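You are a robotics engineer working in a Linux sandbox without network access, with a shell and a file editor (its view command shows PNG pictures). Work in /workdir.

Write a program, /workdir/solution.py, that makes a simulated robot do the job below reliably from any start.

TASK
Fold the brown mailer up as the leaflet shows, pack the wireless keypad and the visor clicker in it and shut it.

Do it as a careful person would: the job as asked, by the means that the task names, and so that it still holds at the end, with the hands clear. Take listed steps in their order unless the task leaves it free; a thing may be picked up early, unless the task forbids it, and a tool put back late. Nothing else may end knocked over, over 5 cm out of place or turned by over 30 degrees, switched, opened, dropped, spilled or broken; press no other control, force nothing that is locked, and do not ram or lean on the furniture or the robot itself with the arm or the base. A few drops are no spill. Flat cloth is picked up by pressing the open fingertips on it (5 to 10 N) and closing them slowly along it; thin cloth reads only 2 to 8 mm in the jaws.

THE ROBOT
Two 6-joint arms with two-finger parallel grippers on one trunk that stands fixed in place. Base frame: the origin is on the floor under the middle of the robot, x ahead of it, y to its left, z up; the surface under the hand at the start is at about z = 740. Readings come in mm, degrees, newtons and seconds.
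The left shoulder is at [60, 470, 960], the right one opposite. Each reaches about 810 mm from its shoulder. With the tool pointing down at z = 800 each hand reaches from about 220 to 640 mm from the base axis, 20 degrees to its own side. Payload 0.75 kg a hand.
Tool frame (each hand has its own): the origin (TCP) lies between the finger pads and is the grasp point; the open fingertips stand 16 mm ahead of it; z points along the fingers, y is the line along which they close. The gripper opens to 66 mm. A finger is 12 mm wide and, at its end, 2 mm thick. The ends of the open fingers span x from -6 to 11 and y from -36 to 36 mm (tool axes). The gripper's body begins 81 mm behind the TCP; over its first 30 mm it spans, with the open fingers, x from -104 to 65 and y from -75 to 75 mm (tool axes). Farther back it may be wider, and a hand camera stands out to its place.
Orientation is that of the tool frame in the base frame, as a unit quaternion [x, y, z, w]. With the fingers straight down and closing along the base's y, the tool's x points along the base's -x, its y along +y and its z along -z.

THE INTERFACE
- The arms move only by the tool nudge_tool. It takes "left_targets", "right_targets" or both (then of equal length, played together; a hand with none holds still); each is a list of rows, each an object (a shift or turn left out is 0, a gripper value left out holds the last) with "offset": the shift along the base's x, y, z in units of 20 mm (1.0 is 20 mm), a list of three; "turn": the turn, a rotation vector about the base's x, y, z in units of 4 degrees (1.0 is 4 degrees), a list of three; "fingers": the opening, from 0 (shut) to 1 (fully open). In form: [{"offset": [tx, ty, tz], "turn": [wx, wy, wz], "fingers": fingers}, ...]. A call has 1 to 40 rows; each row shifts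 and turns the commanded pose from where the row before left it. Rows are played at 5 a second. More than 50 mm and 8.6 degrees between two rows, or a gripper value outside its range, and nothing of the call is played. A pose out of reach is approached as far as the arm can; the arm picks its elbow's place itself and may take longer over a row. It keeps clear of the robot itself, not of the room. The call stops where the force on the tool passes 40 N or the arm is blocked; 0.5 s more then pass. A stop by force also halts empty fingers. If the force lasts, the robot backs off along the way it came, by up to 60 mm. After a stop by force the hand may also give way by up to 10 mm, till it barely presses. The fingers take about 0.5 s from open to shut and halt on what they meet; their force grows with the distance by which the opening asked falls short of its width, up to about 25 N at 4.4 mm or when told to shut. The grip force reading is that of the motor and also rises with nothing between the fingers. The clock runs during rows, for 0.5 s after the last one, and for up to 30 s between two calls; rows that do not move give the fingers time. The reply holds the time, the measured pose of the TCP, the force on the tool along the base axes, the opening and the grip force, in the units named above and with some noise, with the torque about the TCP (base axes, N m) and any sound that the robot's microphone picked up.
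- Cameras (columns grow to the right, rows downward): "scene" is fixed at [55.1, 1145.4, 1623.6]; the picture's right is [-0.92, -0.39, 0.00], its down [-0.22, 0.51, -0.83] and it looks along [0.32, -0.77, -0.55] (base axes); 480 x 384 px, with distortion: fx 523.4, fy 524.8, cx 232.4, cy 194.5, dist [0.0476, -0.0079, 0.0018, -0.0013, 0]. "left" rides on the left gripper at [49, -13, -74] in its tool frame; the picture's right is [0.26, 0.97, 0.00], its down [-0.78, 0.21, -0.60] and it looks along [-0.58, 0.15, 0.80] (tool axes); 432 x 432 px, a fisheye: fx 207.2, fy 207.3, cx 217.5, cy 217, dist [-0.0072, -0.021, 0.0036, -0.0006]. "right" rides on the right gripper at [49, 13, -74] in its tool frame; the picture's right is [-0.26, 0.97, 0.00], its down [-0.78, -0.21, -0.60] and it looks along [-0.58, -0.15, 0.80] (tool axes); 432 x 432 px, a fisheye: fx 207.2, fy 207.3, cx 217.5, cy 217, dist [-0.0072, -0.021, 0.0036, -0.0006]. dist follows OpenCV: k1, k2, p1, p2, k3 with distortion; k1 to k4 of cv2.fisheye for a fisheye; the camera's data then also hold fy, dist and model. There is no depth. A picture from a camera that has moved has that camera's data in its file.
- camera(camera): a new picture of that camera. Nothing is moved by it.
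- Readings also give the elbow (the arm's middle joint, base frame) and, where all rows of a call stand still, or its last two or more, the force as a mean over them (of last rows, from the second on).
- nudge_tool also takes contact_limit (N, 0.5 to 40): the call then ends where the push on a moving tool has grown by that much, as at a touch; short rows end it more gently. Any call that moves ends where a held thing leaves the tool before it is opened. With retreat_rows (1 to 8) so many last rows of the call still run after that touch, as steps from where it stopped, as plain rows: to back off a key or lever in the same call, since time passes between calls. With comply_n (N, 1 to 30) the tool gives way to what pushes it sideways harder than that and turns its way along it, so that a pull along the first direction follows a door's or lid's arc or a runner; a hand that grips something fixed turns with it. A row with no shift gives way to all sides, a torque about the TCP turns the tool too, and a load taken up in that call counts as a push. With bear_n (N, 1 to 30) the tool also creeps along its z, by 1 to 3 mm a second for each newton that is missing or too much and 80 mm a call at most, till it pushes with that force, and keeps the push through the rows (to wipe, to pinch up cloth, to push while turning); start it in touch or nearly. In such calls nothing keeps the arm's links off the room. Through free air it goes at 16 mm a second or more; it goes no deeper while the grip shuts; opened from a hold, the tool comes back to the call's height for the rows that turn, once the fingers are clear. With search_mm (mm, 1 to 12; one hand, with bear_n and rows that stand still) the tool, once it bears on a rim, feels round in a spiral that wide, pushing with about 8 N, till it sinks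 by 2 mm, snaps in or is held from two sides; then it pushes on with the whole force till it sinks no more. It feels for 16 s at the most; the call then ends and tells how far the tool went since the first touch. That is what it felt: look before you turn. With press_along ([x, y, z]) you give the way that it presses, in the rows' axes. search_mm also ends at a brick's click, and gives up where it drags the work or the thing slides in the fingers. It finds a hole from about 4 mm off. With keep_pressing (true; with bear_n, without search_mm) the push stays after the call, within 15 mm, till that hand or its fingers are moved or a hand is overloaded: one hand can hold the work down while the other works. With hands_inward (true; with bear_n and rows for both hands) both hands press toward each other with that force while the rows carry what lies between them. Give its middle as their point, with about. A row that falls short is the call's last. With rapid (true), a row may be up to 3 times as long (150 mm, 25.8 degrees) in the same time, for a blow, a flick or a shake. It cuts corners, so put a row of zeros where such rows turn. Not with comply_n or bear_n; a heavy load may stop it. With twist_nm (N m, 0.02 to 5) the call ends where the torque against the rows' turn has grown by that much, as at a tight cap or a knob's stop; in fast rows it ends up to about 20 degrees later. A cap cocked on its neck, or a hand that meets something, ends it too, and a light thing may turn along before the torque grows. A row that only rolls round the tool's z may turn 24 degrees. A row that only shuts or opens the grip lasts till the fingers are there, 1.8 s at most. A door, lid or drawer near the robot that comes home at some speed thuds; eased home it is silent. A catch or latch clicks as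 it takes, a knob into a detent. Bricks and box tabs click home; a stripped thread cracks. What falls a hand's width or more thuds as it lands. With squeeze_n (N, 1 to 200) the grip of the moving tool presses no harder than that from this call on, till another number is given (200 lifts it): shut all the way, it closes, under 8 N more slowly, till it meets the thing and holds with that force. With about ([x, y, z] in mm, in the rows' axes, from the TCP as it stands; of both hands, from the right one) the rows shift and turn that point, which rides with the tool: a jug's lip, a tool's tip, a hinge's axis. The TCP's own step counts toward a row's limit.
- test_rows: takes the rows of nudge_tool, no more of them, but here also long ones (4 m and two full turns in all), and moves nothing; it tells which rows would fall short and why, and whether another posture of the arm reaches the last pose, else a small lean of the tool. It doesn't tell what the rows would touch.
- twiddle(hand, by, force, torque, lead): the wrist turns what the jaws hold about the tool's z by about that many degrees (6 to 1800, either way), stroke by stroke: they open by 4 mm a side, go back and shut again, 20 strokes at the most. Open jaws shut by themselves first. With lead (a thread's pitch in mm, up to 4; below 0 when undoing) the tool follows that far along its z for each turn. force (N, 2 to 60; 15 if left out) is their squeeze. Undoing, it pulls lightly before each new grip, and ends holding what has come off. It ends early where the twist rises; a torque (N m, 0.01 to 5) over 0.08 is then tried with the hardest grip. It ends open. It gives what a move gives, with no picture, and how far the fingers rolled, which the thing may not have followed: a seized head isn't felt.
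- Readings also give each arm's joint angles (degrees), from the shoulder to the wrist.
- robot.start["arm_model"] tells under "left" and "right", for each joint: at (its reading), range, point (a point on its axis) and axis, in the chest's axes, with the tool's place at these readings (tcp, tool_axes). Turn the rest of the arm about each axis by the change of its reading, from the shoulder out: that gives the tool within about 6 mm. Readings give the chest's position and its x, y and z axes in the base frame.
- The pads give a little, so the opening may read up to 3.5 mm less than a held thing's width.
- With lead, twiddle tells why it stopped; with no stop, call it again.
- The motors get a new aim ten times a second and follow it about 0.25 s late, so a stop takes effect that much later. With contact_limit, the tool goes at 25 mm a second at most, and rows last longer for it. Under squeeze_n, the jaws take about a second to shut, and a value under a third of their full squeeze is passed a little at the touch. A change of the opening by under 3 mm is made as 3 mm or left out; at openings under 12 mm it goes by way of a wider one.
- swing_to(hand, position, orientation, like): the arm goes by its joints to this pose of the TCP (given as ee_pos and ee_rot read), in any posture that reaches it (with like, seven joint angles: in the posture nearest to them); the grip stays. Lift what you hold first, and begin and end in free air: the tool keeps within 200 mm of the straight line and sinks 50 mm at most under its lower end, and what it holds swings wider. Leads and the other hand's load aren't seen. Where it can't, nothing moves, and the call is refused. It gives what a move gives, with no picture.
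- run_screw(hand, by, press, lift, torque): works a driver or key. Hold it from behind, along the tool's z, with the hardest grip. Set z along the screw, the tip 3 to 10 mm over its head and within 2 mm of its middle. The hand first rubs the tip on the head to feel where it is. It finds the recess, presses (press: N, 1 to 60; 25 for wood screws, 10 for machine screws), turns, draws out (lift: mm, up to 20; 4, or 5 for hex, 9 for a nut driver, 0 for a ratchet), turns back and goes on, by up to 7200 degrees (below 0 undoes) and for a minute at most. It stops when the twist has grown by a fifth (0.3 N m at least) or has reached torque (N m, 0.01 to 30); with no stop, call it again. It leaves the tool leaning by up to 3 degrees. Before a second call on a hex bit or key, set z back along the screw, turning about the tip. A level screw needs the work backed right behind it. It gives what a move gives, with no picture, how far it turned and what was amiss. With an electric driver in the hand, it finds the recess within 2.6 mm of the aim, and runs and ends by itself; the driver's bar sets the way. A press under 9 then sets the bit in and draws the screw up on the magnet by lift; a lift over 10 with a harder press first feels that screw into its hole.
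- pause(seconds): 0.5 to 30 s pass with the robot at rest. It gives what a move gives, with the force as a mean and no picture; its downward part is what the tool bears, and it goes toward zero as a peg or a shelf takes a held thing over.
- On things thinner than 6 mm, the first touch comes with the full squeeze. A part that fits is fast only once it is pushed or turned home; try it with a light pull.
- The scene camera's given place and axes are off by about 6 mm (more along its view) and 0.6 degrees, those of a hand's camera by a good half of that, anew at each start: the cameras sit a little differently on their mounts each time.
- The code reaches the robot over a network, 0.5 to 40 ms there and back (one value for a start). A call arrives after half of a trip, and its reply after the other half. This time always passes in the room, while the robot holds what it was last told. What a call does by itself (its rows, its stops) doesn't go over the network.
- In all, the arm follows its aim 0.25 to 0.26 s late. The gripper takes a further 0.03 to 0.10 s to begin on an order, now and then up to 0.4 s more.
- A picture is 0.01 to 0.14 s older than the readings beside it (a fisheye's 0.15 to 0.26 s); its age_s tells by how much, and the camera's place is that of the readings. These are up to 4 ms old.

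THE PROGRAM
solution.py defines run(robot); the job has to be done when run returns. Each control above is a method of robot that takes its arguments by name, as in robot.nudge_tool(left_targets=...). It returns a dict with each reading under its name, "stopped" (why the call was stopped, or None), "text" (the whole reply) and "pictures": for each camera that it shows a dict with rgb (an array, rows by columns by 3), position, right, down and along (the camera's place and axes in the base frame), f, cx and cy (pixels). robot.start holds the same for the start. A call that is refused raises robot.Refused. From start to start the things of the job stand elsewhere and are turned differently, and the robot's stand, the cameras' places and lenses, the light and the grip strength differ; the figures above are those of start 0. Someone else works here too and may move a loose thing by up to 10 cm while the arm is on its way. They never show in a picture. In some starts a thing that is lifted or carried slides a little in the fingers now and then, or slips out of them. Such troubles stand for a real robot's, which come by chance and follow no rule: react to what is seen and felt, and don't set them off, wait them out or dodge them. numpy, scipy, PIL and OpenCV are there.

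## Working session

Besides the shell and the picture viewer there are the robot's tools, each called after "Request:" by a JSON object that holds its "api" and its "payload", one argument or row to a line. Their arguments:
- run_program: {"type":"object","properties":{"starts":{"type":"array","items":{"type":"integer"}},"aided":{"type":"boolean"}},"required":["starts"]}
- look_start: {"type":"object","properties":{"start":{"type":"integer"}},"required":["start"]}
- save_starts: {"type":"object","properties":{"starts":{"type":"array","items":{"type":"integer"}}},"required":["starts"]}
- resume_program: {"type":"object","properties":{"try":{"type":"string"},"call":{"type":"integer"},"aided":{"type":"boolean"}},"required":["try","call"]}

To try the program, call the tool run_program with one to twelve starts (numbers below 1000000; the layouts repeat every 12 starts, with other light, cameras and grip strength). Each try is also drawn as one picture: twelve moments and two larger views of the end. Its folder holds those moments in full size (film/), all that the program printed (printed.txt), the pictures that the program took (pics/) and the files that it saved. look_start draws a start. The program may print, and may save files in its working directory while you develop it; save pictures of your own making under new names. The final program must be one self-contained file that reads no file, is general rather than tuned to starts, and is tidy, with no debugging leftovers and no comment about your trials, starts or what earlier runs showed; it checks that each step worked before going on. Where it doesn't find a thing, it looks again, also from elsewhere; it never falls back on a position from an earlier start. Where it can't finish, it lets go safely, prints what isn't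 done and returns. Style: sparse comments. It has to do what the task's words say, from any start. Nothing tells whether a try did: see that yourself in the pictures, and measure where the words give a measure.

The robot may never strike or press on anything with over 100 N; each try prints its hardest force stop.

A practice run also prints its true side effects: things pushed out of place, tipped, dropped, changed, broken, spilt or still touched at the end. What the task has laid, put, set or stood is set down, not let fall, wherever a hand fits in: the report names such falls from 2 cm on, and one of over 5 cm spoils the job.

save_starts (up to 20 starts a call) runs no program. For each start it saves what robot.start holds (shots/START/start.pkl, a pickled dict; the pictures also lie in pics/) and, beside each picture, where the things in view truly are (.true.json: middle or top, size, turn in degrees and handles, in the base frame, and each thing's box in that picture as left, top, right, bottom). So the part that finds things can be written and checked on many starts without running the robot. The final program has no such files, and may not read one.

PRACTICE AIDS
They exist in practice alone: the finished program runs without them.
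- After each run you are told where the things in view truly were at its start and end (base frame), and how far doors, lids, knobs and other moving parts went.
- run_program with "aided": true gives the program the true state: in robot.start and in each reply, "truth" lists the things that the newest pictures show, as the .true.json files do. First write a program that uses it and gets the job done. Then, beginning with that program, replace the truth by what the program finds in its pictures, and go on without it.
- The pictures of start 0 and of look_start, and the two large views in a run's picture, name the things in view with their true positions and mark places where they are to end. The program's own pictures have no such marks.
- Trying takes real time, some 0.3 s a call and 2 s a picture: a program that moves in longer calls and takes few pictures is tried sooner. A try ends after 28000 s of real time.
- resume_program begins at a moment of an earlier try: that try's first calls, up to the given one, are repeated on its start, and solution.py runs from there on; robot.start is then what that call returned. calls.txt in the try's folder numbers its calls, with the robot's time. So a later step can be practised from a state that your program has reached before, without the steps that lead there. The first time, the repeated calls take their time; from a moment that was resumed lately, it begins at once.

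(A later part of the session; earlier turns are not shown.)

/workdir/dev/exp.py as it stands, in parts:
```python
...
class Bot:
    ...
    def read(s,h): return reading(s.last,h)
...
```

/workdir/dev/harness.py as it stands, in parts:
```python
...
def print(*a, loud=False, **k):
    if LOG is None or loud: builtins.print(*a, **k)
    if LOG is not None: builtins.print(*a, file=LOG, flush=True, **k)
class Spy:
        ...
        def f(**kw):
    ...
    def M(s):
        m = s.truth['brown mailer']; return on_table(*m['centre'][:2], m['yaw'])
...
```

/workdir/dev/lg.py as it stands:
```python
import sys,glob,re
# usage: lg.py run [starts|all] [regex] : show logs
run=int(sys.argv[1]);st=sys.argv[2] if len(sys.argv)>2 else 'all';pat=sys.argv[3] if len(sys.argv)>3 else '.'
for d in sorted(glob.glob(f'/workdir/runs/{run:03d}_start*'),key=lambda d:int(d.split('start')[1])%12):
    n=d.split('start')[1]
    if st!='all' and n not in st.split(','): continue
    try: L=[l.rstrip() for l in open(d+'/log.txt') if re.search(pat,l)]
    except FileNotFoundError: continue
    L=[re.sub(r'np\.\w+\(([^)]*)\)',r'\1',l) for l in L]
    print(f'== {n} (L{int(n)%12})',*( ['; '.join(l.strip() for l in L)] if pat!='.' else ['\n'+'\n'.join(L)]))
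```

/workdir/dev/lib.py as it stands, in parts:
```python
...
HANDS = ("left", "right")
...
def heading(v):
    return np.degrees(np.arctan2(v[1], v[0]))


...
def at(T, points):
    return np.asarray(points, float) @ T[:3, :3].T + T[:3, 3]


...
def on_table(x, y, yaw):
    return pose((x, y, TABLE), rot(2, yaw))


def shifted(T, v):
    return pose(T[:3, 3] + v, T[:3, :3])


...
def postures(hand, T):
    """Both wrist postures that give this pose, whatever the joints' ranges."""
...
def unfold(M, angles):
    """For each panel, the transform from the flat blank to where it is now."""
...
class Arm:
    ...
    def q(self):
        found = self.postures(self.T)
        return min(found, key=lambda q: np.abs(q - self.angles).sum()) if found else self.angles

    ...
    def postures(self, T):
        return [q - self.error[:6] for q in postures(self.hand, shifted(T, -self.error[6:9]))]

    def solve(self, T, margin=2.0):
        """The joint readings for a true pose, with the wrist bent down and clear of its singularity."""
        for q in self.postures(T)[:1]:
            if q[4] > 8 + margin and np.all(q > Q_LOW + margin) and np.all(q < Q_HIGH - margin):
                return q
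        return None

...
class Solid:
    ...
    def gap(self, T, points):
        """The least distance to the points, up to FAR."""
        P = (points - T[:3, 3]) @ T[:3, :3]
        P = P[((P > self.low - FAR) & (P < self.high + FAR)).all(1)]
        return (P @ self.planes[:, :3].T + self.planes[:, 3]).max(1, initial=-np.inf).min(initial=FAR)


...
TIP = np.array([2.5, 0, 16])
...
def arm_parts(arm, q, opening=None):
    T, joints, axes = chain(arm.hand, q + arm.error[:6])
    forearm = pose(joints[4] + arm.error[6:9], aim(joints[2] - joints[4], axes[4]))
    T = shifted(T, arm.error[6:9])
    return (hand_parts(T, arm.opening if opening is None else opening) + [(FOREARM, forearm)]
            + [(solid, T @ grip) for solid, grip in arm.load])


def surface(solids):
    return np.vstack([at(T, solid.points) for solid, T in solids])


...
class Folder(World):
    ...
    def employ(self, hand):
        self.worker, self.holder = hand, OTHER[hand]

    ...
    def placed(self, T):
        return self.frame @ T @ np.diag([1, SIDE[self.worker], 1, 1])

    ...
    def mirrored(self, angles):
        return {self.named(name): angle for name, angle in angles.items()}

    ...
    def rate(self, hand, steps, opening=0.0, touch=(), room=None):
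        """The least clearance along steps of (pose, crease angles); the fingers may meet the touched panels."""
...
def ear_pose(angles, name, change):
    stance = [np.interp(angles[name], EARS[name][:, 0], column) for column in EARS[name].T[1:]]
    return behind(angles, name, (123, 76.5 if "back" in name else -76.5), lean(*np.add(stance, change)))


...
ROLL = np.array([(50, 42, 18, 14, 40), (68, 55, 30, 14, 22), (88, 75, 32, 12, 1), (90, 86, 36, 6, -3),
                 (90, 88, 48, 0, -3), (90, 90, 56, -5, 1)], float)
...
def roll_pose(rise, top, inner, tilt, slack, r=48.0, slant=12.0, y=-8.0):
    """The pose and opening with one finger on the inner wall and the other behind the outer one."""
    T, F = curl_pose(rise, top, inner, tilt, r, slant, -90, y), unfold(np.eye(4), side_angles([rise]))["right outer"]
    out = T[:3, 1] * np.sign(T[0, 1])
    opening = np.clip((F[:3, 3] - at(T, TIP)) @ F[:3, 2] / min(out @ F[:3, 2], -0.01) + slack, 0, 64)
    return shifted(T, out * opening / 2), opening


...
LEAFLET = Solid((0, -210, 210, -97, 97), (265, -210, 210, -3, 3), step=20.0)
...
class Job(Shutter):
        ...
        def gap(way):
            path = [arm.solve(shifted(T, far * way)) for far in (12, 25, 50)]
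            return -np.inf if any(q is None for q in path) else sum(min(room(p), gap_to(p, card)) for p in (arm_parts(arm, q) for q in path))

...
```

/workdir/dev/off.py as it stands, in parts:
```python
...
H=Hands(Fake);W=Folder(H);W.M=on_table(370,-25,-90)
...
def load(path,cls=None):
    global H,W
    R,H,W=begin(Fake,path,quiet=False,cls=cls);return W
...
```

```bash
cd /workdir && python3 dev/lg.py 72 86 | awk '/MARK 8 /{p=1} p' | cut -c1-220 | head -70; python3 dev/lg.py 72 89 | awk '/MARK 8 /{p=1} /MARK 10 /{p=0} p' | cut -c1-200;  python3 dev/lg.py 72 94 | awk '/MARK 10 /{p=1} /MARK 11 /{p=0} p' | cut -c1-200
```

```text
MARK 8 call 1095 t 1678 cpu 77
draw clicker [-84.9  84.9   0. ]
item clicker [626.3 279.8 -56.6] 0.91
[1134] put_in:  | saw  0.56 OFF lid=6/-0 front=83/90
[1146] see_inside: box=389,-41,-90 back=90 front=89 Ltop=94 | saw  0.57 OFF lid=6/-0 front=83/89
item clicker [394.6 -11.    0.4] 0.97
  packed clicker -27.97544778701307 13.920774037055082
[1160] see_inside:  | saw  0.57 OFF lid=5/-0
item clicker [358.2 -12.2  -1.3] 0.94
  packed clicker -26.428967324350364 -22.89596410438247
MARK 9 call 1161 t 1768 cpu 80
item keypad [ 420.9 -345.7   29.6] 0.96
  [1176] ODD stopped in row 4 (right hand): the held thing left the tool; the commanded pose is now the measured one
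[1184] see_inside:  | saw  0.62
item keypad [324.3  -6.  149.9] 0.33
[1189] see_inside:  | saw  0.62
item keypad [348.2  33.5 -91.4] 0.32
[1194] see_inside:  | saw  0.64
item keypad [ 340.6 -102.    93.9] 0.32
[1199] see_inside:  | saw  0.64
item keypad [340.3 -57.8  99.8] 0.28
Trying to pack the keypad: the keypad is not in the box
   ^ at 1200 ['pack']
[1203] failed:  | r tip [-17.7 -10.4 121.3] aim [-18.6  -9.9 120. ] F [ 9.4 -5.3 -1.1] w 65.7
[1209] recover:  | saw  0.62
[1219] recover:  | saw  0.67
[1223] see_inside:  | saw  0.66
item keypad [ 350.3  -63.2 -180.1] 0.37
[1228] see_inside:  | saw  0.64
item keypad [347.7  33.  -92.7] 0.31
[1233] see_inside:  | saw  0.63
item keypad [ 340.  -102.7   93.9] 0.33
[1238] see_inside:  | saw  0.65
item keypad [339.8 -57.6 100. ] 0.27
item keypad [ 422.  -346.9   28.9] 0.86
item keypad [ 422.4 -346.5   28.3] 0.97
[1276] put_in:  | saw  0.58
[1289] see_inside: box=388,-41,-90 | saw  0.64
item keypad [405.9 -41.9   0.2] 0.82
  packed keypad 4.254939783153674 25.692101241960756
MARK 10 call 1290 t 1933 cpu 101
[1308] hold_box: Linner=86 | saw lid=3 Lwing=-3 0.65
[1316] wing: back=89 Lwing=147 lid=-4 | l tip [ 44.1  36.  110.2] aim [ 43.9  32.8 110.5] F [ 5.4 -5.2  2.8] w 0.0
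[1327] wing: front=90 Lwing=88 lid=-2 | saw Lwing=93 lid=1 0.65
MARK 11 call 1327 t 2000 cpu 103
  choose left ((0, 0), 25, 14, 193) 3.2
[1347] hold_box:  | saw lid=1 tuck=-1 0.77
  tuck grip 1.9
[1356] twisted: back=90 lid=1 tuck=114 | r tip [ 46.8  33.  160.2] aim [ 47.   32.2 160.2] F [ 3.1 -4.7  4.5] w 2.0
[1366] tuck: tuck=68 | saw lid=4 tuck=63 0.82
MARK 12 call 1366 t 2074 cpu 106
[1373] wing: back=89 lid=-3 Rwing=147 tuck=64 | r tip [ 43.3  35.3 112.1] aim [ 43.9  31.4 110. ] F [-1.4  4.1 -5.8] w 0.0
[1384] wing: lid=-1 Rwing=86 | saw Rwing=87 lid=-2 0.78
MARK 13 call 1384 t 2112 cpu 108
[1391] shut: box=385,-41,-91 | saw lid=1 tuck=62 0.77
  choose left (-35, 63, -24, -45) 3.6
[1425] check_wings: box=382,-41,-91 back=91 lid=42 Rwing=88 tuck=118 | saw lid=35 tuck=116 0.58 OFF lid=35/42
Trying to shut the lid: a wing catches on its wall
   ^ at 1425 ['shut', 'close', 'check_wings']
[1428] failed:  | r tip [-25.6 -14.5 113.9] aim [-24.9 -14.4 113.8] F [-4.9  2.6  4.3] w 41.3
  [1431] ODD stopped in row 6 (right hand): the held thing left the tool; the commanded pose is now the measured one
[1438] recover: box=374,-48,-89 lid=28 Rwing=86 tuck=76 | saw lid=31 tuck=61 0.63 OFF tuck=61/76
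[1450] recover: lid=21 tuck=70 | saw lid=22 tuck=67 0.73
  choose right (0, 28) -5.7
[1466] move_to: box=391,-43,-90 back=90 lid=17 Rinner=87 Rtop=92 tuck=60 | saw  0.76
  choose right ((-13, -8), 9, 90, 180) -4.2
[1481] hold_box: box=428,-34,-78 front=91 Rinner=88 | saw lid=17 Lwing=88 0.78
[1489] wing: box=442,-46,-83 Lwing=117 | l tip [ 44.8  22.3 103.9] aim [ 44.1  17.9 101.3] F [ 6.5 -3.9  3. ] w 0.0
[1500] wing: box=444,-47,-84 Lwing=88 | saw Lwing=85 lid=15 0.83
  choose right (0, 28) 2.2
MARK 8 call 770 t 1257 cpu 54
item clicker [ 454.   426.3 -152.3] 0.96
  [783] ODD stopped in row 4 (left hand): the held thing left the tool; the commanded pose is now the measured one
[791] see_inside:  | saw  0.59 OFF lid=6/-0
item clicker [270.9 -94.6  -5.2] 0.44
[796] see_inside:  | saw  0.58
item clicker [274.4 -52.8  69.6] 0.44
[801] see_inside:  | saw  0.55 OFF lid=5/-0
item clicker [425.4  66.1  67. ] 0.44
[806] see_inside:  | saw  0.61
item clicker [402.7 -98.6 282.4] 0.47
Trying to pack the clicker: the clicker is not in the box
   ^ at 807 ['pack']
[810] failed:  | l tip [ 52.2  -8.6 120.8] aim [ 54.5  -9.9 120. ] F [-7.3  3.1 -1.6] w 65.8
[816] recover:  | saw  0.62
[825] recover:  | saw  0.78 OFF lid=5/-0
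[829] see_inside:  | saw  0.78 OFF lid=6/-0
item clicker [422.1  55.5 301.4] 0.55
[834] see_inside:  | saw  0.58 OFF lid=6/-0
item clicker [245.3 -62.2 -67.3] 0.43
[839] see_inside:  | saw  0.56 OFF lid=5/-0
item clicker [424.1  59.8  77. ] 0.43
[844] see_inside:  | saw  0.59 OFF lid=5/-0
item clicker [233.4 -81.  216.9] 0.48
item clicker [ 453.4  427.  -151.7] 0.93
item clicker [ 453.4  426.4 -153.1] 0.96
[881] put_in:  | saw  0.64 OFF lid=6/-0
[894] see_inside: box=339,-5,-90 back=90 front=89 | saw  0.69 OFF lid=6/-0
item clicker [ 345.8   24.6 -179.8] 0.94
  packed clicker -29.880301989601953 9.053717039049559
[908] see_inside:  | saw  0.60
item clicker [ 311.8   26.4 -181.8] 0.97
  packed clicker -31.31114941528374 -24.578780778632222
MARK 9 call 909 t 1422 cpu 68
item keypad [ 556.8 -237.4    0.2] 0.96
[930] put_in:  | saw  0.70 OFF lid=5/-0
[941] see_inside:  | saw  0.79 OFF lid=6/-0
item keypad [363.2 -10.2   0.4] 0.8
  packed keypad 5.032855131374283 27.532702307722218
MARK 10 call 1103 t 1682 cpu 76
[1119] hold_box: box=393,-27,-88 | saw lid=4 Lwing=-1 0.64
[1129] wing: back=89 Lwing=144 lid=-3 | l tip [ 46.5  35.1 107.1] aim [ 43.9  32.5 110.2] F [ 5.1 -5.1  2.3] w 0.0
[1140] wing: front=90 Lwing=86 lid=-2 | saw Lwing=84 lid=0 0.70
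Trying to fold the left wing: the left wing does not stay bent
   ^ at 1140 ['wing']
[1143] failed:  | l tip [225.1 -43.  210.8] aim [225.1 -43.8 212. ] F [-3.1  6.5  0.2] w 65.5
[1149] recover:  | saw lid=1 Lwing=80 0.61
[1158] recover:  | saw lid=2 Lwing=64 0.69 OFF Lwing=64/86
[1176] hold_box:  | saw lid=1 Lwing=65 0.66 OFF Lwing=65/86
[1187] wing: Lwing=147 lid=-3 | l tip [ 43.9  34.5 111.7] aim [ 43.9  32.9 111.1] F [ 5.5 -6.   2.7] w 0.0
[1198] wing: box=392,-28,-88 Lwing=88 lid=-2 | saw Lwing=84 lid=0 0.70
```

```bash
cd /workdir && python3 dev/lg.py 66 72,73,76,80,83,78 "close:|S[0-9]+:|side_wall:|Trying to roll" | sed 's/box=[^ ]* //g; s/[LR]wing=[-0-9]* //g; s/; /\n   /g' | cut -c1-170 | head -70; python3 dev/lg.py 72 all "check_wings:|pressed|shut: .*lid=9" | cut -c1-330; grep -h "^117[3-7] " runs/072_start86/forces.txt | cut -c1-220;  grep -h "^78[0-4] " runs/072_start89/forces.txt | cut -c1-220
```

```text
== 72 (L0) [554] close: Lbe=77 Rbe=90 Rinner=86 Router=89 Rtop=82 | r tip [80.6 -8.8 23.1] aim [80.  -8.  24.8] F [-8.8  4.7 -3.2] w 20.5
   [559] close: Lbe=73 Rfe=90 Rinner=108 Router=90 Rtop=70 | r tip [84.7 -8.8 23.2] aim [85.5 -8.  25.3] F [-6.7  3.4 -4. ] w 11.5
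   [607] side_wall: back=90 front=88 Lbe=72 Lfe=84 Louter=1 Rinner=104 Rtop=76 | saw Router=90 Rtop=79 Rinner=108 0.69
   Trying to roll the right side wall in: the right side wall does not lock
   [663] side_wall: Lbe=63 Rtop=79 | saw Router=90 Rtop=77 Rinner=111 0.70
   [685] side_wall: Lbe=68 Rinner=85 Rtop=95 | saw back=89 front=89 0.74
   Trying to roll the left side wall in: the left side wall does not lift
   Trying to roll the left side wall in: the left side wall does not lift
   [980] close: TILT 1 Lbe=89 Lfe=89 Linner=69 Louter=89 Ltop=93 | l tip [76.7 -9.1 26.3] aim [80.  -8.  25.1] F [-6.7  2.3  0.4] w 23.0
   [985] close: Lbe=90 Lfe=90 Linner=100 Louter=90 Ltop=80 | l tip [82.8 -8.7 27.1] aim [85.5 -8.  25.6] F [-5.   2.2 -3.1] w 10.8
   [996] side_wall: TILT 1 back=89 Linner=99 | saw Louter=91 Ltop=59 Linner=129 0.68 OFF Ltop=59/80 Linner=129/99
   [1026] side_wall: front=90 Linner=86 Ltop=94 | saw back=88 front=90 0.71
== 73 (L1) [915] close: TILT 2 back=85 Lbe=72 Louter=2 Rbe=89 Rfe=89 Rinner=70 Router=89 Rtop=93 | r tip [77.9 -5.4 34.1] aim [80.  -8.  29.2] F [-6.   3.7 -0.3] w 19.8
   [918] close: TILT 1 back=84 Louter=1 Rinner=74 Rtop=90 | r tip [82.  -6.  31.8] aim [85.5 -8.  29.6] F [-8.9  5.2 -0.1] w 19.1
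   [966] side_wall: back=82 Louter=1 Rtop=70 | saw Router=89 Rtop=32 Rinner=91 0.66 OFF Rinner=91/109 Rtop=32/70
   Trying to roll the right side wall in: the right side wall does not lock
   [1026] side_wall: back=88 Lbe=66 Rinner=98 | saw Router=89 Rtop=70 Rinner=119 0.68 OFF Rinner=119/98
   [1056] side_wall: Lbe=67 Rinner=85 Rtop=95 | saw back=87 front=89 0.71
   [1226] close: TILT 1 Lbe=89 Lfe=89 Linner=64 Louter=89 Ltop=97 | l tip [76.8 -8.3 26.4] aim [80.  -8.  25.4] F [-13.9   6.9  -3. ] w 23.7
   [1229] close: TILT 1 Lbe=90 Lfe=90 Linner=106 Louter=90 Ltop=70 | l tip [82.3 -8.  31.2] aim [85.5 -8.  25.9] F [-9.5  5.  -1.2] w 11.7
   [1250] side_wall: back=89 Linner=98 Rtop=94 | saw Louter=90 Ltop=79 Linner=109 0.67 OFF Lbe=70/90
   [1276] side_wall: Linner=86 Ltop=93 | saw back=87 front=84 0.67 OFF front=84/89
== 76 (L4) [508] close: TILT 1 Lbe=86 Louter=1 Rinner=63 | r tip [76.5 -6.  31. ] aim [80.  -8.  28.8] F [-9.1  4.5 -4.7] w 23.0
   [511] close: TILT 2 Lbe=88 Lfe=84 Louter=2 Rinner=86 Rtop=82 | r tip [78.  -6.4 35.2] aim [85.5 -8.  29.3] F [-12.    6.4  -2.4] w 17.0
   [548] side_wall: front=88 Lbe=86 lid=-1 Rinner=100 | saw Router=93 Rtop=72 Rinner=115 0.71 OFF Rinner=115/100
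   [574] side_wall: Lbe=83 Louter=0 Rinner=86 Rtop=93 | saw back=91 front=89 0.74
   [688] close: TILT 1 Linner=81 Ltop=84 Rtop=93 | l tip [79.3 -5.3 33.3] aim [80.  -8.  29.9] F [-8.1  8.4 -1.8] w 18.4
   [691] close: Linner=99 Ltop=73 Rtop=94 | l tip [82.1 -5.5 34. ] aim [85.5 -8.  30.4] F [-8.7  5.4 -0.2] w 13.5
   [712] side_wall: back=89 Linner=97 lid=0 Rtop=94 | saw Louter=91 Ltop=66 Linner=122 0.71 OFF Linner=122/97 Ltop=66/82
   [738] side_wall: Linner=86 Ltop=93 | saw back=87 front=90 0.72
== 78 (L6) [509] close: TILT 1 Lbe=85 Louter=1 Rbe=90 Rfe=90 Rinner=72 Router=90 Rtop=90 | r tip [76.  -6.4 32.7] aim [80.  -8.  29.1] F [-11.4   4.9  -3.9] w 21.4
   [514] close: front=87 Lbe=83 Rinner=109 Rtop=69 | r tip [82.7 -3.6 35.2] aim [85.5 -8.  29.6] F [-4.7  3.4 -2.1] w 10.9
   [562] side_wall: back=90 Lbe=69 Linner=1 Ltop=1 Rbe=86 Rfe=86 Rinner=66 Router=51 Rtop=50 | saw Router=50 Rtop=56 Rinner=60 0.66 OFF Lbe=84/69
   Trying to roll the right side wall in: the right side wall does not lock
   [611] close: | r tip [68.6 -3.8 52.1] aim [80.  -8.  33.7] F [-10.1   4.1   8.1] w 59.3
   [614] close: Rfe=87 | r tip [75.3 -3.4 51.9] aim [85.5 -8.  34.2] F [-8.3  3.1  5.8] w 59.3
   [661] side_wall: TILT 141 back=68 front=43 Lbe=67 Lfe=-8 Louter=10 Ltop=5 Rbe=82 Rfe=87 Rinner=93 Router=47 Rtop=16 | saw Router=75 Rtop=70 Rinner=60 0.05  FIT [-651.9
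== 80 (L8) [507] close: back=85 Lbe=72 Rbe=89 Rfe=89 Rinner=66 Router=89 Rtop=93 | r tip [78.4 -6.8 34.8] aim [80. -8. 31.] F [-1.9  0.5 -2.3] w 21.9
   [510] close: back=84 Lbe=70 Rbe=90 Rfe=90 Rinner=84 Router=90 Rtop=82 | r tip [81.6 -6.9 35.2] aim [85.5 -8.  31.4] F [-8.2  4.9  0.7] w 16.7
   [555] side_wall: back=88 Rinner=99 | saw Router=91 Rtop=76 Rinner=111 0.71 OFF Lbe=84/70
   [582] side_wall: Rinner=85 Rtop=95 | saw back=87 front=88 0.73
   Trying to roll the left side wall in: the left side wall does not lift
   [798] close: Linner=62 Ltop=98 | l tip [79.4 -7.4 30. ] aim [80. -8. 29.] F [-1.2  1.8 -4.2] w 23.0
   [801] close: TILT 1 Linner=94 Ltop=75 | l tip [81.9 -7.3 32.9] aim [85.5 -8.  29.5] F [-9.6  6.4 -2.7] w 15.6
   [820] side_wall: back=89 Linner=98 | saw Louter=90 Ltop=77 Linner=111 0.72
   [845] side_wall: back=90 front=90 Linner=86 Ltop=93 Rtop=94 | saw back=87 front=89 0.74
== 83 (L11) [516] close: Lbe=87 Rbe=90 Rinner=86 Router=89 | r tip [80.1 -5.1 28.4] aim [80.  -8.  28.6] F [-6.4  4.2 -2.8] w 23.5
   [519] close: Lbe=86 Rfe=90 Rinner=109 Router=90 Rtop=69 | r tip [83.8 -7.1 28.5] aim [85.5 -8.  29. ] F [-8.9  5.8 -0.2] w 11.2
   [557] side_wall: front=88 Lbe=81 | saw Router=92 Rtop=78 Rinner=111 0.63
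   [584] side_wall: Rinner=86 Rtop=95 | saw back=91 front=88 0.73
   Trying to roll the left side wall in: a hand is blocked
   Trying to roll the left side wall in: a hand is blocked
   Trying to roll the left side wall in: a hand is blocked
   [928] close: TILT 1 Lbe=89 Lfe=89 Linner=63 Louter=89 Ltop=98 | l tip [75.6 -6.6 23.9] aim [80.  -8.  24.5] F [-13.5   6.7   0.6] w 24.1
   [933] close: Lbe=90 Lfe=90 Linner=99 Louter=90 Ltop=81 | l tip [83.  -8.  27.3] aim [85.5 -8.  24.9] F [-6.   2.2 -3.7] w 11.2
   [944] side_wall: Linner=98 | saw Louter=90 Ltop=73 Linner=116 0.75 OFF Linner=116/98
   [971] side_wall: Linner=85 Ltop=94 | saw back=87 front=90 0.73
== 84 (L0) [1165] check_wings: box=332,-7,-90 back=91 lid=42 tuck=114 | saw lid=32 tuck=119 0.51 OFF back=98/91 lid=32/42
== 85 (L1) [1117] check_wings: box=399,-41,-89 back=91 lid=45 tuck=116 | saw lid=48 tuck=111 0.55 OFF tuck=111/116; [1139] pressed: box=394,-36,-88 front=89 lid=91 tuck=88 | r tip [-26.2 -50.2  61.9] aim [-25.3 -49.5  60.4] F [0.  0.8 8.5] w 65.7
== 86 (L2) [1425] check_wings: box=382,-41,-91 back=91 lid=42 Rwing=88 tuck=118 | saw lid=35 tuck=116 0.58 OFF lid=35/42
== 87 (L3) 
== 88 (L4) [1128] check_wings: box=324,-7,-90 back=91 lid=39 tuck=124 | saw lid=37 tuck=124 0.80; [1153] pressed: front=89 lid=91 tuck=88 | l tip [-26.1 -48.7  62.8] aim [-25.3 -49.5  60.4] F [-2.   1.8  5.6] w 66.0
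== 89 (L5) [1080] check_wings: box=337,-5,-91 back=91 lid=42 Rwing=88 tuck=122 | saw lid=42 tuck=120 0.52; [1102] pressed: box=336,-4,-91 lid=91 tuck=88 | l tip [-25.9 -49.1  63. ] aim [-25.3 -49.5  60.4] F [0.2 0.9 8.7] w 65.9
== 90 (L6) [1036] check_wings: box=323,-6,-91 back=91 lid=39 Rwing=87 tuck=123 | saw lid=40 tuck=117 0.54 OFF tuck=117/123; [1058] pressed: front=89 lid=91 tuck=88 | l tip [-25.7 -48.4  62.6] aim [-25.3 -49.5  60.4] F [ 0.6  0.8 10.5] w 65.8
== 91 (L7) 
== 92 (L8) [1324] check_wings: box=342,-5,-91 back=91 lid=44 tuck=113 | saw lid=45 tuck=112 0.61; [1347] pressed: lid=91 tuck=88 | l tip [-26.1 -47.7  62.4] aim [-25.3 -49.5  60.4] F [-0.5  0.3 10.8] w 65.8
== 93 (L9) 
== 94 (L10) [1300] check_wings: box=393,-30,-88 back=91 lid=45 Rwing=88 tuck=113 | saw lid=45 tuck=111 0.65; [1324] pressed: box=397,-30,-88 front=89 lid=91 tuck=88 | r tip [-27.  -49.3  61.8] aim [-25.3 -49.5  60.4] F [ 1.1 -0.6  4.2] w 65.5; [1341] shut:  | saw lid=93 tuck=85 0.78 OFF Lwing=81/89
== 95 (L11) [1186] check_wings: box=336,-3,-90 back=91 lid=40 tuck=121 | saw lid=36 tuck=123 0.68; [1207] pressed: box=340,-3,-89 front=89 lid=91 tuck=88 | l tip [-26.6 -49.1  62.2] aim [-25.3 -49.5  60.4] F [ 1.8 -0.7  5.6] w 65.8
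1173 1795 nudge r [342.5 192.1 969.2] F [ 3.1 -1.8 -1. ] 4 w 65.6 | [ 431.6 -360.2  765.5] F [-2.8 -1.4 -1.1] 3 w 65.6 put_in>pick>settle>send>play
1174 1796 nudge r [342.5 192.2 969.3] F [ 3.4 -1.9 -1.4] 4 w 65.6 | [ 431.5 -360.6  765.7] F [ 1.  -0.6 -0.6] 1 w 45.3 put_in>pick>grip>send>play
1175 1798 nudge r [342.6 192.2 969.4] F [ 2.3 -1.8 -1. ] 3 w 65.6 | [ 430.9 -360.2  776.9] F [-1.7 -0.3 -5.8] 6 w 45.3 move>follow>run>send>play
1176 1799 nudge r [342.5 192.2 969.5] F [0.1 0.3 0.4] 1 w 65.6 | [ 432.9 -359.7  803. ] F [ 0.3 -0.6  0. ] 1 w 0.0 move>follow>run>send>play
1177 1800 nudge r [342.6 192.2 969.5] F [-0.5 -0.8  0.5] 1 w 65.6 | [ 431.8 -360.   803.4] F [-0.7  0.2 -3.9] 4 w 0.0 move>follow>run>send>play
780 1268 nudge l [458.3 422.5 765.7] F [-1.2  0.4 -0.7] 1 w 65.9 | [ 302.6 -242.4  961.6] F [ 2.6  1.9 -1.2] 3 w 65.6 put_in>pick>settle>send>play
781 1270 nudge l [459.1 422.4 765.8] F [ 3.9 -1.1  1. ] 4 w 39.0 | [ 302.5 -242.5  961.7] F [ 3.2  2.5 -0.6] 4 w 65.6 put_in>pick>grip>send>play
782 1271 nudge l [458.2 422.6 775.3] F [-1.3  1.6 -4.6] 5 w 39.0 | [ 302.5 -242.5  961.7] F [ 2.5  1.3 -1.5] 3 w 65.6 move>follow>run>send>play
783 1273 nudge l [458.8 421.6 800.4] F [ 0.1 -0.4  0.2] 0 w 0.0 | [ 302.5 -242.6  961.8] F [0.3 0.8 0.8] 1 w 65.6 move>follow>run>send>play
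784 1274 nudge l [458.3 422.  800.6] F [ 0.1  0.8 -4.3] 4 w 0.0 | [ 302.5 -242.6  961.8] F [0.2 0.6 0.9] 1 w 65.6 move>follow>run>send>play
```

```bash
cd /workdir && for s in 72 73 76 80 83 78; do echo == $s; grep -B3 -A1 "S200" runs/066_start$s/log.txt | sed 's/box=[^ ]* //g' | cut -c1-190 | head -12; done; grep -n "Q_LOW\|Q_HIGH" src/a_geom.py | head -3
```

```text
== 72
[571] seat:  | r tip [ 87.5 -11.8   8.5] aim [ 87.5 -11.8   8.6] F [ 4.5 -3.3  0.6] w 9.7
[577] S14 N29: Lbe=69 Rinner=102 Rtop=78 | r tip [ 87.5 -11.9   5.4] aim [ 87.3 -11.3   8.8] F [-1.2  0.2 29.6] w 9.2
[580] seat: Lbe=70 Rinner=103 | r tip [ 87.6 -11.6   5.2] aim [ 87.5 -11.9   5.4] F [ 3.4 -2.8  1.6] w 9.2
[586] S200 N29: Lbe=69 Rtop=77 | r tip [ 87.4 -11.    5.6] aim [ 87.4 -11.    6. ] F [ 1.3 -2.5 35.6] w 8.7
[589] seat: Lbe=70 | r tip [ 87.3 -10.8   5.5] aim [ 87.4 -11.    5.6] F [ 3.1 -3.4  4.5] w 8.7
== 73
[930] seat: Rinner=77 Rtop=87 | r tip [83.9 -8.4 24.6] aim [84.3 -8.2 24.5] F [ 2.6 -1.9  3.9] w 20.7
[936] S14 N29: back=83 Lbe=70 Louter=0 Rbe=90 Rfe=90 Rinner=106 Router=90 Rtop=70 | r tip [ 92.6 -13.2   3.5] aim [83.6 -7.1 24.9] F [-7.   4.7 18.8] w 14.0
[939] seat: Rtop=69 | r tip [ 92.4 -13.3   3.7] aim [ 92.6 -13.2   3.5] F [ 3.2 -2.6  4.5] w 13.8
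[945] S200 N29: front=87 Rinner=109 Rtop=71 | r tip [ 92.6 -12.1   3. ] aim [ 92.2 -12.6   4.1] F [ 0.9 -2.2 34.8] w 9.0
[948] seat: | r tip [ 92.5 -12.1   3.5] aim [ 92.6 -12.1   3. ] F [ 3.3 -2.8  2.4] w 9.0
== 76
[523] seat: Rinner=89 | r tip [81.2 -7.9 30. ] aim [81.3 -7.9 30.1] F [-2.1 -0.2  1.2] w 17.3
[529] S14 N29: Rinner=95 Rtop=76 | r tip [82.1 -7.4 26.8] aim [81.6 -7.7 30. ] F [-5.5  2.9 24.6] w 15.9
[532] seat: Rinner=97 Rtop=75 | r tip [82.  -7.4 26.4] aim [82.1 -7.4 26.8] F [-6.2  1.8  2.7] w 15.4
[538] S200 N29: front=87 Lbe=85 Rfe=90 Rinner=101 Router=90 Rtop=79 | r tip [82.4 -6.6 25.6] aim [82.5 -6.8 26.8] F [-5.6  2.1 29.5] w 8.6
  [539] ODD heard: click, click
== 80
[522] seat: Rtop=82 | r tip [82.4 -6.9 34.9] aim [82.7 -6.8 35. ] F [ 0.6 -0.6  2. ] w 16.9
[528] S14 N29: back=83 Rbe=89 Rfe=89 Router=89 Rtop=83 | r tip [83.  -6.4 33.5] aim [82.3 -6.8 35. ] F [ 4.4 -2.5 30. ] w 16.9
[531] seat: Rbe=90 Rinner=85 Rtop=82 | r tip [82.7 -6.7 33.6] aim [83.  -6.4 33.5] F [0.9 0.2 1.8] w 16.9
[537] S200 N29: Rfe=90 Rinner=106 Router=90 Rtop=74 | r tip [82.8 -6.1 33.1] aim [82.5 -6.4 33.9] F [ 0.4 -1.4 31.1] w 8.7
[540] seat: | r tip [82.4 -6.3 33.2] aim [82.8 -6.1 33.1] F [ 6.5 -4.3  1.8] w 8.7
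== 83
[537] S14 N29: Lbe=79 Rinner=101 Rtop=79 | r tip [ 89.2 -13.5   6.4] aim [ 85.8 -10.1  19.1] F [-5.9  4.5 18.8] w 9.5
[540] seat: Rtop=80 | r tip [ 88.9 -13.7   6.4] aim [ 89.2 -13.5   6.4] F [ 5.7 -2.7  1.5] w 9.5
  [543] ODD heard: click, click
[546] S200 N29:  | r tip [ 88.5 -12.9   5.3] aim [ 88.2 -13.    7. ] F [ 0.1 -0.4 31. ] w 9.2
[549] seat: Rinner=100 | r tip [ 88.1 -13.3   5.4] aim [ 88.5 -12.9   5.3] F [ 2. -2.  2.] w 9.2
== 78
[526] seat:  | r tip [85.5 -7.7 18.5] aim [86.2 -7.5 18.8] F [ 2.9 -2.1  0.2] w 9.4
[532] S14 N29: Lbe=74 | r tip [ 88.4 -10.7   4.2] aim [85.4 -7.6 18.8] F [-1.6  0.1 21.5] w 9.0
[535] seat: Lbe=75 | r tip [ 87.9 -11.1   3.7] aim [ 88.4 -10.7   4.2] F [ 3.7 -3.4  0.8] w 9.0
[541] S200 N29: Lbe=74 | r tip [ 88.5 -10.    4.3] aim [ 87.8 -10.6   4.1] F [ 6.5 -5.3 37.2] w 8.6
[544] seat: Lbe=75 | r tip [ 87.9 -10.7   3.7] aim [ 88.5 -10.    4.3] F [ 2.4 -2.3  1.7] w 8.6
--
[626] seat: Rbe=93 Rfe=86 Rinner=86 Rtop=33 | r tip [77.9 -3.8 49.7] aim [78.3 -3.2 50.3] F [ 2.2 -1.5 -2.3] w 58.9
[632] S14 N29: Rbe=92 Rinner=89 Rtop=30 | r tip [78.8 -2.7 49.4] aim [77.9 -3.4 50. ] F [ 1.1 -0.5 27.5] w 58.5
[635] seat: Rinner=88 | r tip [78.2 -3.1 48.9] aim [78.8 -2.7 49.4] F [-0.2 -0.3  0.4] w 58.5
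[641] S200 N29: Rbe=91 Rinner=91 Rtop=28 | r tip [79.3 -1.8 49.2] aim [78.5 -2.6 49.1] F [ 2.  -1.8 30.4] w 58.1
[644] seat:  | r tip [78.6 -2.6 48.6] aim [79.3 -1.8 49.2] F [ 2.5 -2.8 -0.5] w 58.1
99:Q_LOW = np.array([-175.0, -104, 2, -175, -105, -175])
100:Q_HIGH = np.array([175.0, 70, 178, 175, 126, 175])
```

```bash
cd /workdir && cat > /tmp/o2.py <<'E'
exec(open('/workdir/dev/off.py').read())
W=load('/workdir/runs/072_start87/m/701.pkl');W.employ('right');print(W.M[:2,3],W.side)
for hand in HANDS:
  for xy in ((373,8,-90),(392,-30,-90)):
    W.employ(hand);W.M=on_table(*xy)
    rise,top,inner=54,35,55
    rows = [(a, top, inner - 14, 12 + 0.8 * (90 - a), slack) for a, slack in zip(np.linspace(rise, 90, 7), (12, 2, 0, 0, -1, -2, -3))]
    rows += list(np.linspace(rows[-1], ROLL[-1], 7)[1:])
    print(hand,xy)
    for row in rows[::2]+[ROLL[0],ROLL[1]]:
        T,o=roll_pose(*row);q=H[hand].postures(W.placed(T))[0];print('  ',np.array(row),at(T,TIP),round(o),q.round())
E
timeout 300 python3 /tmp/o2.py; grep -h "^72[0-2] " runs/072_start87/forces.txt | cut -c1-200
```

```text
/workdir
[377.9   2.5] [np.float64(53.531619118689726), np.float64(34.67943880007569), np.float64(54.69751844055083)]
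left (373, 8, -90)
   [54.  35.  41.  40.8 12. ] [119.6  -8.   73.9] 62 [ 38.  20. 126.  95.  25. 134.]
   [66.  35.  41.  31.2  0. ] [98.1 -8.  80.6] 50 [  44.   20.  118.   46.   20. -174.]
   [78.  35.  41.  21.6 -1. ] [80.8 -8.  80. ] 49 [  49.   23.  109.    9.   28. -136.]
   [90. 35. 41. 12. -3.] [63.6 -8.  75.7] 48 [  54.   28.   98.   -6.   41. -121.]
   [90.  53.3 46.   6.3 -1.7] [61.8 -8.  57.2] 53 [  55.   32.   93.  -11.   46. -117.]
   [90.  71.7 51.   0.7 -0.3] [65.2 -8.  39.6] 49 [  57.   36.   89.  -14.   51. -114.]
   [90. 90. 56. -5.  1.] [72.2 -8.  25. ] 38 [  57.   40.   86.  -17.   56. -113.]
   [50. 42. 18. 14. 40.] [145.3  -8.   92.5] 64 [  46.   16.  115.    0.   34. -133.]
   [68. 55. 30. 14. 22.] [98.4 -8.  78.6] 64 [  50.   23.  107.   -2.   35. -127.]
left (392, -30, -90)
   [54.  35.  41.  40.8 12. ] [119.6  -8.   73.9] 62 [ 41.  24. 117.  86.  23. 146.]
   [66.  35.  41.  31.2  0. ] [98.1 -8.  80.6] 50 [  46.   25.  108.   35.   22. -161.]
   [78.  35.  41.  21.6 -1. ] [80.8 -8.  80. ] 49 [  51.   29.   98.    6.   32. -132.]
   [90. 35. 41. 12. -3.] [63.6 -8.  75.7] 48 [  55.   35.   86.   -6.   46. -121.]
   [90.  53.3 46.   6.3 -1.7] [61.8 -8.  57.2] 53 [  56.   39.   80.  -10.   52. -118.]
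   [90.  71.7 51.   0.7 -0.3] [65.2 -8.  39.6] 49 [  57.   43.   76.  -13.   57. -116.]
   [90. 90. 56. -5.  1.] [72.2 -8.  25. ] 38 [  58.   47.   72.  -16.   63. -115.]
   [50. 42. 18. 14. 40.] [145.3  -8.   92.5] 64 [  47.   22.  105.   -1.   38. -131.]
   [68. 55. 30. 14. 22.] [98.4 -8.  78.6] 64 [  51.   29.   96.   -3.   40. -125.]
right (373, 8, -90)
   [54.  35.  41.  40.8 12. ] [119.6  -8.   73.9] 62 [ 41.  21. 123.  97.  20. 136.]
   [66.  35.  41.  31.2  0. ] [98.1 -8.  80.6] 50 [  47.   21.  115.   44.   17. -168.]
   [78.  35.  41.  21.6 -1. ] [80.8 -8.  80. ] 49 [  51.   25.  105.   10.   26. -133.]
   [90. 35. 41. 12. -3.] [63.6 -8.  75.7] 48 [  56.   30.   94.   -4.   39. -120.]
   [90.  53.3 46.   6.3 -1.7] [61.8 -8.  57.2] 53 [  57.   35.   89.   -8.   45. -116.]
   [90.  71.7 51.   0.7 -0.3] [65.2 -8.  39.6] 49 [  58.   39.   85.  -11.   50. -114.]
   [90. 90. 56. -5.  1.] [72.2 -8.  25. ] 38 [  59.   42.   81.  -14.   55. -113.]
   [50. 42. 18. 14. 40.] [145.3  -8.   92.5] 64 [  48.   18.  111.    2.   32. -131.]
   [68. 55. 30. 14. 22.] [98.4 -8.  78.6] 64 [  52.   25.  103.   -0.   34. -125.]
right (392, -30, -90)
   [54.  35.  41.  40.8 12. ] [119.6  -8.   73.9] 62 [ 34.  20. 125.  93.  24. 135.]
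   [66.  35.  41.  31.2  0. ] [98.1 -8.  80.6] 50 [ 40.  20. 118.  52.  19. 179.]
   [78.  35.  41.  21.6 -1. ] [80.8 -8.  80. ] 49 [  46.   22.  109.   15.   25. -143.]
   [90. 35. 41. 12. -3.] [63.6 -8.  75.7] 48 [  51.   27.   99.   -1.   37. -126.]
   [90.  53.3 46.   6.3 -1.7] [61.8 -8.  57.2] 53 [  52.   31.   95.   -7.   41. -121.]
   [90.  71.7 51.   0.7 -0.3] [65.2 -8.  39.6] 49 [  54.   35.   91.  -11.   46. -118.]
   [90. 90. 56. -5.  1.] [72.2 -8.  25. ] 38 [  55.   39.   88.  -15.   51. -116.]
   [50. 42. 18. 14. 40.] [145.3  -8.   92.5] 64 [  42.   16.  115.    6.   31. -140.]
   [68. 55. 30. 14. 22.] [98.4 -8.  78.6] 64 [  47.   22.  107.    3.   32. -133.]
720 1145 nudge r [387.   90.  807.1] F [ 1.3 -0.1  8.1] 8 w 0.0 | [ 361.5 -134.8  836.1] F [-4.6 -3.3  2.5] 6 w 61.9 roll_side>reach>settle>send>play
721 1146 nudge r [387.   90.  807.1] F [1.4 0.7 8.9] 9 w 0.0 | [ 362.6 -133.8  837.7] F [ 0.2  1.1 -0.2] 1 w 61.9 roll_side>reach>settle>send>play
722 1148 nudge r [386.9  90.  807. ] F [-0.8  0.4  8.6] 9 w 0.0 | [ 363.7 -106.6  833.3] F [-4.5 -4.9  3.2] 7 w 51.4 roll_side>go>run>send>play
```

```bash
cd /workdir && ls runs/072_start95/pics | grep -c scene; ls runs/072_start95/pics | head -5; cat > /tmp/o3.py <<'E'
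import glob,cv2,numpy as np,json
F=sorted(glob.glob('/workdir/runs/072_start95/pics/*scene.png'),key=lambda f:int(f.split('/')[-1].split('_')[0]))
ims=[cv2.imread(f) for f in F];print(len(F),[f.split('/')[-1][:4] for f in F])
cv2.imwrite('/workdir/v/a.png',np.hstack([ims[0],ims[-1]]))
E
python3 /tmp/o3.py; cat runs/072_start95/printed.txt | tail -3
```

```text
146
000_left.json
000_left.png
000_right.json
000_right.png
000_scene.json
73 ['000_', '094_', '126_', '166_', '206_', '213_', '226_', '244_', '271_', '315_', '327_', '343_', '359_', '375_', '393_', '410_', '428_', '446_', '467_', '482_', '497_', '517_', '533_', '550_', '570_', '573_', '579_', '587_', '604_', '623_', '639_', '656_', '664_', '679_', '698_', '704_', '709_', '718_', '744_', '761_', '778_', '794_', '810_', '827_', '844_', '860_', '889_', '904_', '934_', '938_', '943_', '953_', '981_', '998_', '1018', '1031', '1044', '1066', '1079', '1098', '1106', '1117', '1139', '1151', '1161', '1169', '1180', '1187', '1222', '1230', '1237', '1243', '1260']
done, t 1996 cpu 91 stops 3 retries 1
```

View /workdir/v/a.png

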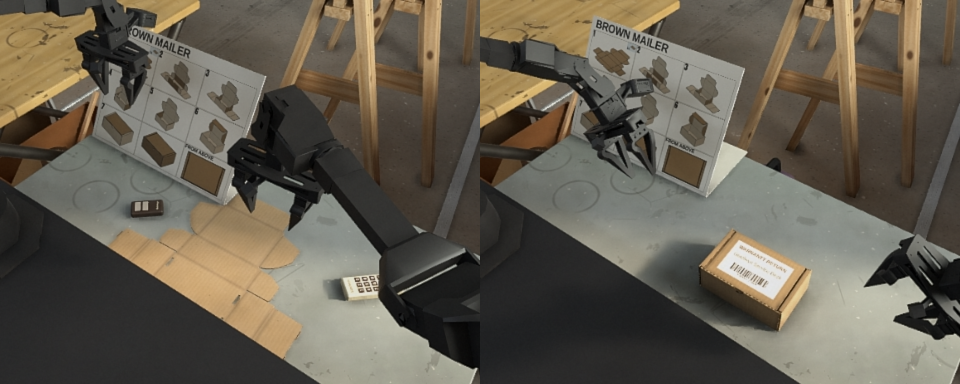

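```bash
cd /workdir && cat >> /tmp/o3.py <<'E'
sel=list(range(0,len(F),1))[:40]
tiles=[]
for i in sel:
    t=cv2.resize(ims[i][130:220,190:280],None,fx=1.6,fy=1.6);cv2.putText(t,F[i].split('/')[-1][:4],(2,14),0,0.5,(0,255,255),1);cv2.drawMarker(t,(int(37*1.6),int(75*1.6)),(0,0,255),0,8);tiles.append(t)
cv2.imwrite('/workdir/v/a.png',np.vstack([np.hstack(tiles[i:i+8]) for i in range(0,40,8)]))
E
python3 /tmp/o3.py >/dev/null
```

```text
(no output)
```

View /workdir/v/a.png

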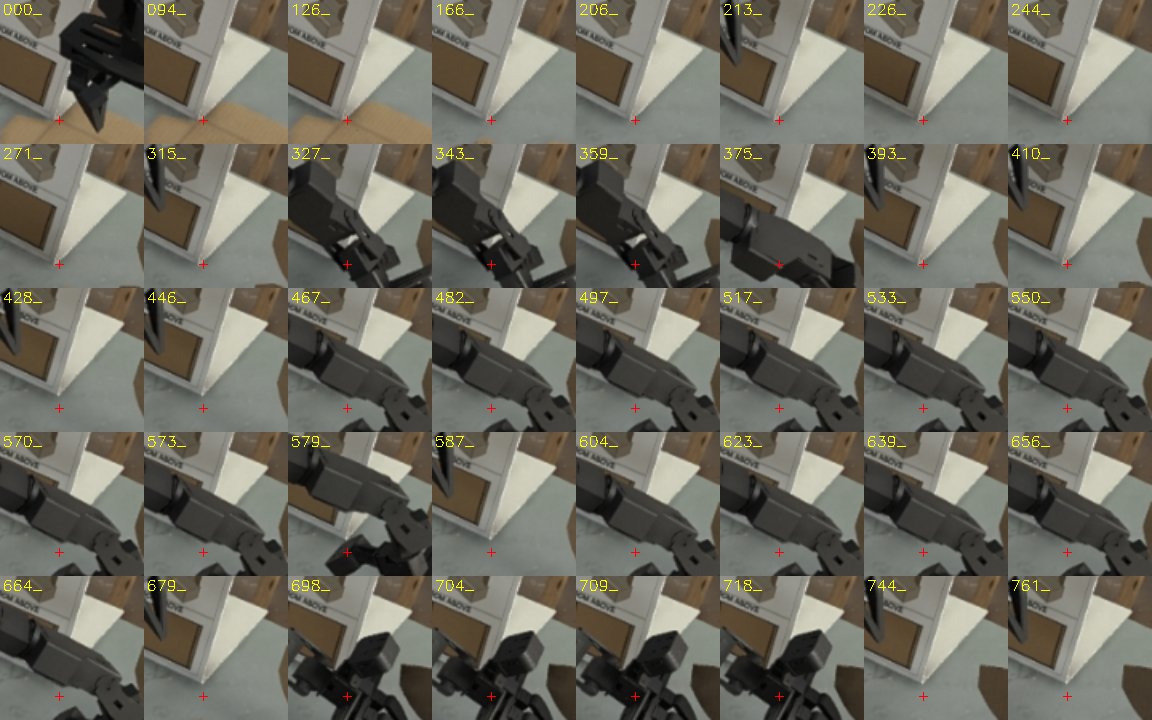

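```bash
cd /workdir && python3 dev/lg.py 72 95 | awk '/MARK 3 /{p=1} /MARK 4 /{p=0} p' | cut -c1-200; grep -n "LEAFLET *=\|ROUND_LEAFLET *=" -A2 src/*.py; cat > /tmp/o4.py <<'E'
exec(open('/workdir/dev/off.py').read())
import glob
ms=sorted(int(f.split('/')[-1][:-4]) for f in glob.glob('/workdir/runs/072_start95/m/*.pkl'));print([m for m in ms if 350<m<430])
W=load('/workdir/runs/072_start95/m/%d.pkl'%[m for m in ms if 360<m][0]);W.employ('left');print(W.M[:2,3],W.obstacles['leaflet'][1][:2,3],heading(W.obstacles['leaflet'][1][:,0]))
name='right back ear';now=W.mirrored(W.angles);L=W.obstacles['leaflet'][1]
for ch in ((0,0,-20),(0,0,0),(-16,-10,-45),(-8,0,-20),(-8,-10,-45),(-16,0,-20),(-24,0,0)):
    P=lambda a: ear_pose({**now,name:a},name,ch)
    face=lambda a: unfold(np.eye(4), {**now, name: a})[name][:3, 2]
    out=[]
    for T in (shifted(P(0),-10*face(0)+(18,0,28)),shifted(P(0),-7*face(0)),P(0),P(25),P(50),P(65),shifted(P(65),(25,0,25))):
        q=H['left'].solve(W.placed(T));parts=arm_parts(H['left'],q,0);out.append(round(LEAFLET.gap(L,surface(parts))))
    print(ch,out,round(W.rate('left',[(P(a),{name:a}) for a in (0,50,100,142)],0,[name]),1))
E
timeout 300 python3 /tmp/o4.py
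```

```text
MARK 3 call 359 t 594 cpu 38
[376] hold_middle: box=380,-37,-89 | saw  0.78
  choose left (0, 0, -20) 2.5
[393] ear: box=380,-36,-89 back=63 Lbe=83 | saw Lbe=83 Lfe=-40 back=64 0.79
[410] ear: front=89 Lfe=85 | saw Lbe=83 Lfe=84 front=89 0.76
src/i_find.py:8:LEAFLET = Solid((0, -210, 210, -97, 97), (265, -210, 210, -3, 3), step=20.0)
src/i_find.py:9:ROUND_LEAFLET = Solid((0, -218, 218, -105, 105), (273, -218, 218, -9, 9), step=20.0)
src/i_find.py-10-
src/i_find.py-11-# Size, and the print on the top face as patches of (x, y, width, length, grey).
[359, 376, 393, 410]
/workdir
[381.8 -38.2] [504. 444.] -73.5
(0, 0, -20) [-4, 13, 11, 10, 30, 30, 30] 3.4
(0, 0, 0) [-11, -2, -4, 12, 30, 30, 30] -11.6
(-16, -10, -45) [18, 17, 24, 27, 30, 30, 30] 5.6
(-8, 0, -20) [3, 19, 18, 15, 30, 30, 30] 9.6
(-8, -10, -45) [13, 12, 18, 21, 30, 30, 30] -inf
(-16, 0, -20) [11, 28, 26, 19, 30, 30, 30] 4.7
(-24, 0, 0) [3, 20, 18, 29, 30, 30, 30] -13.8
```

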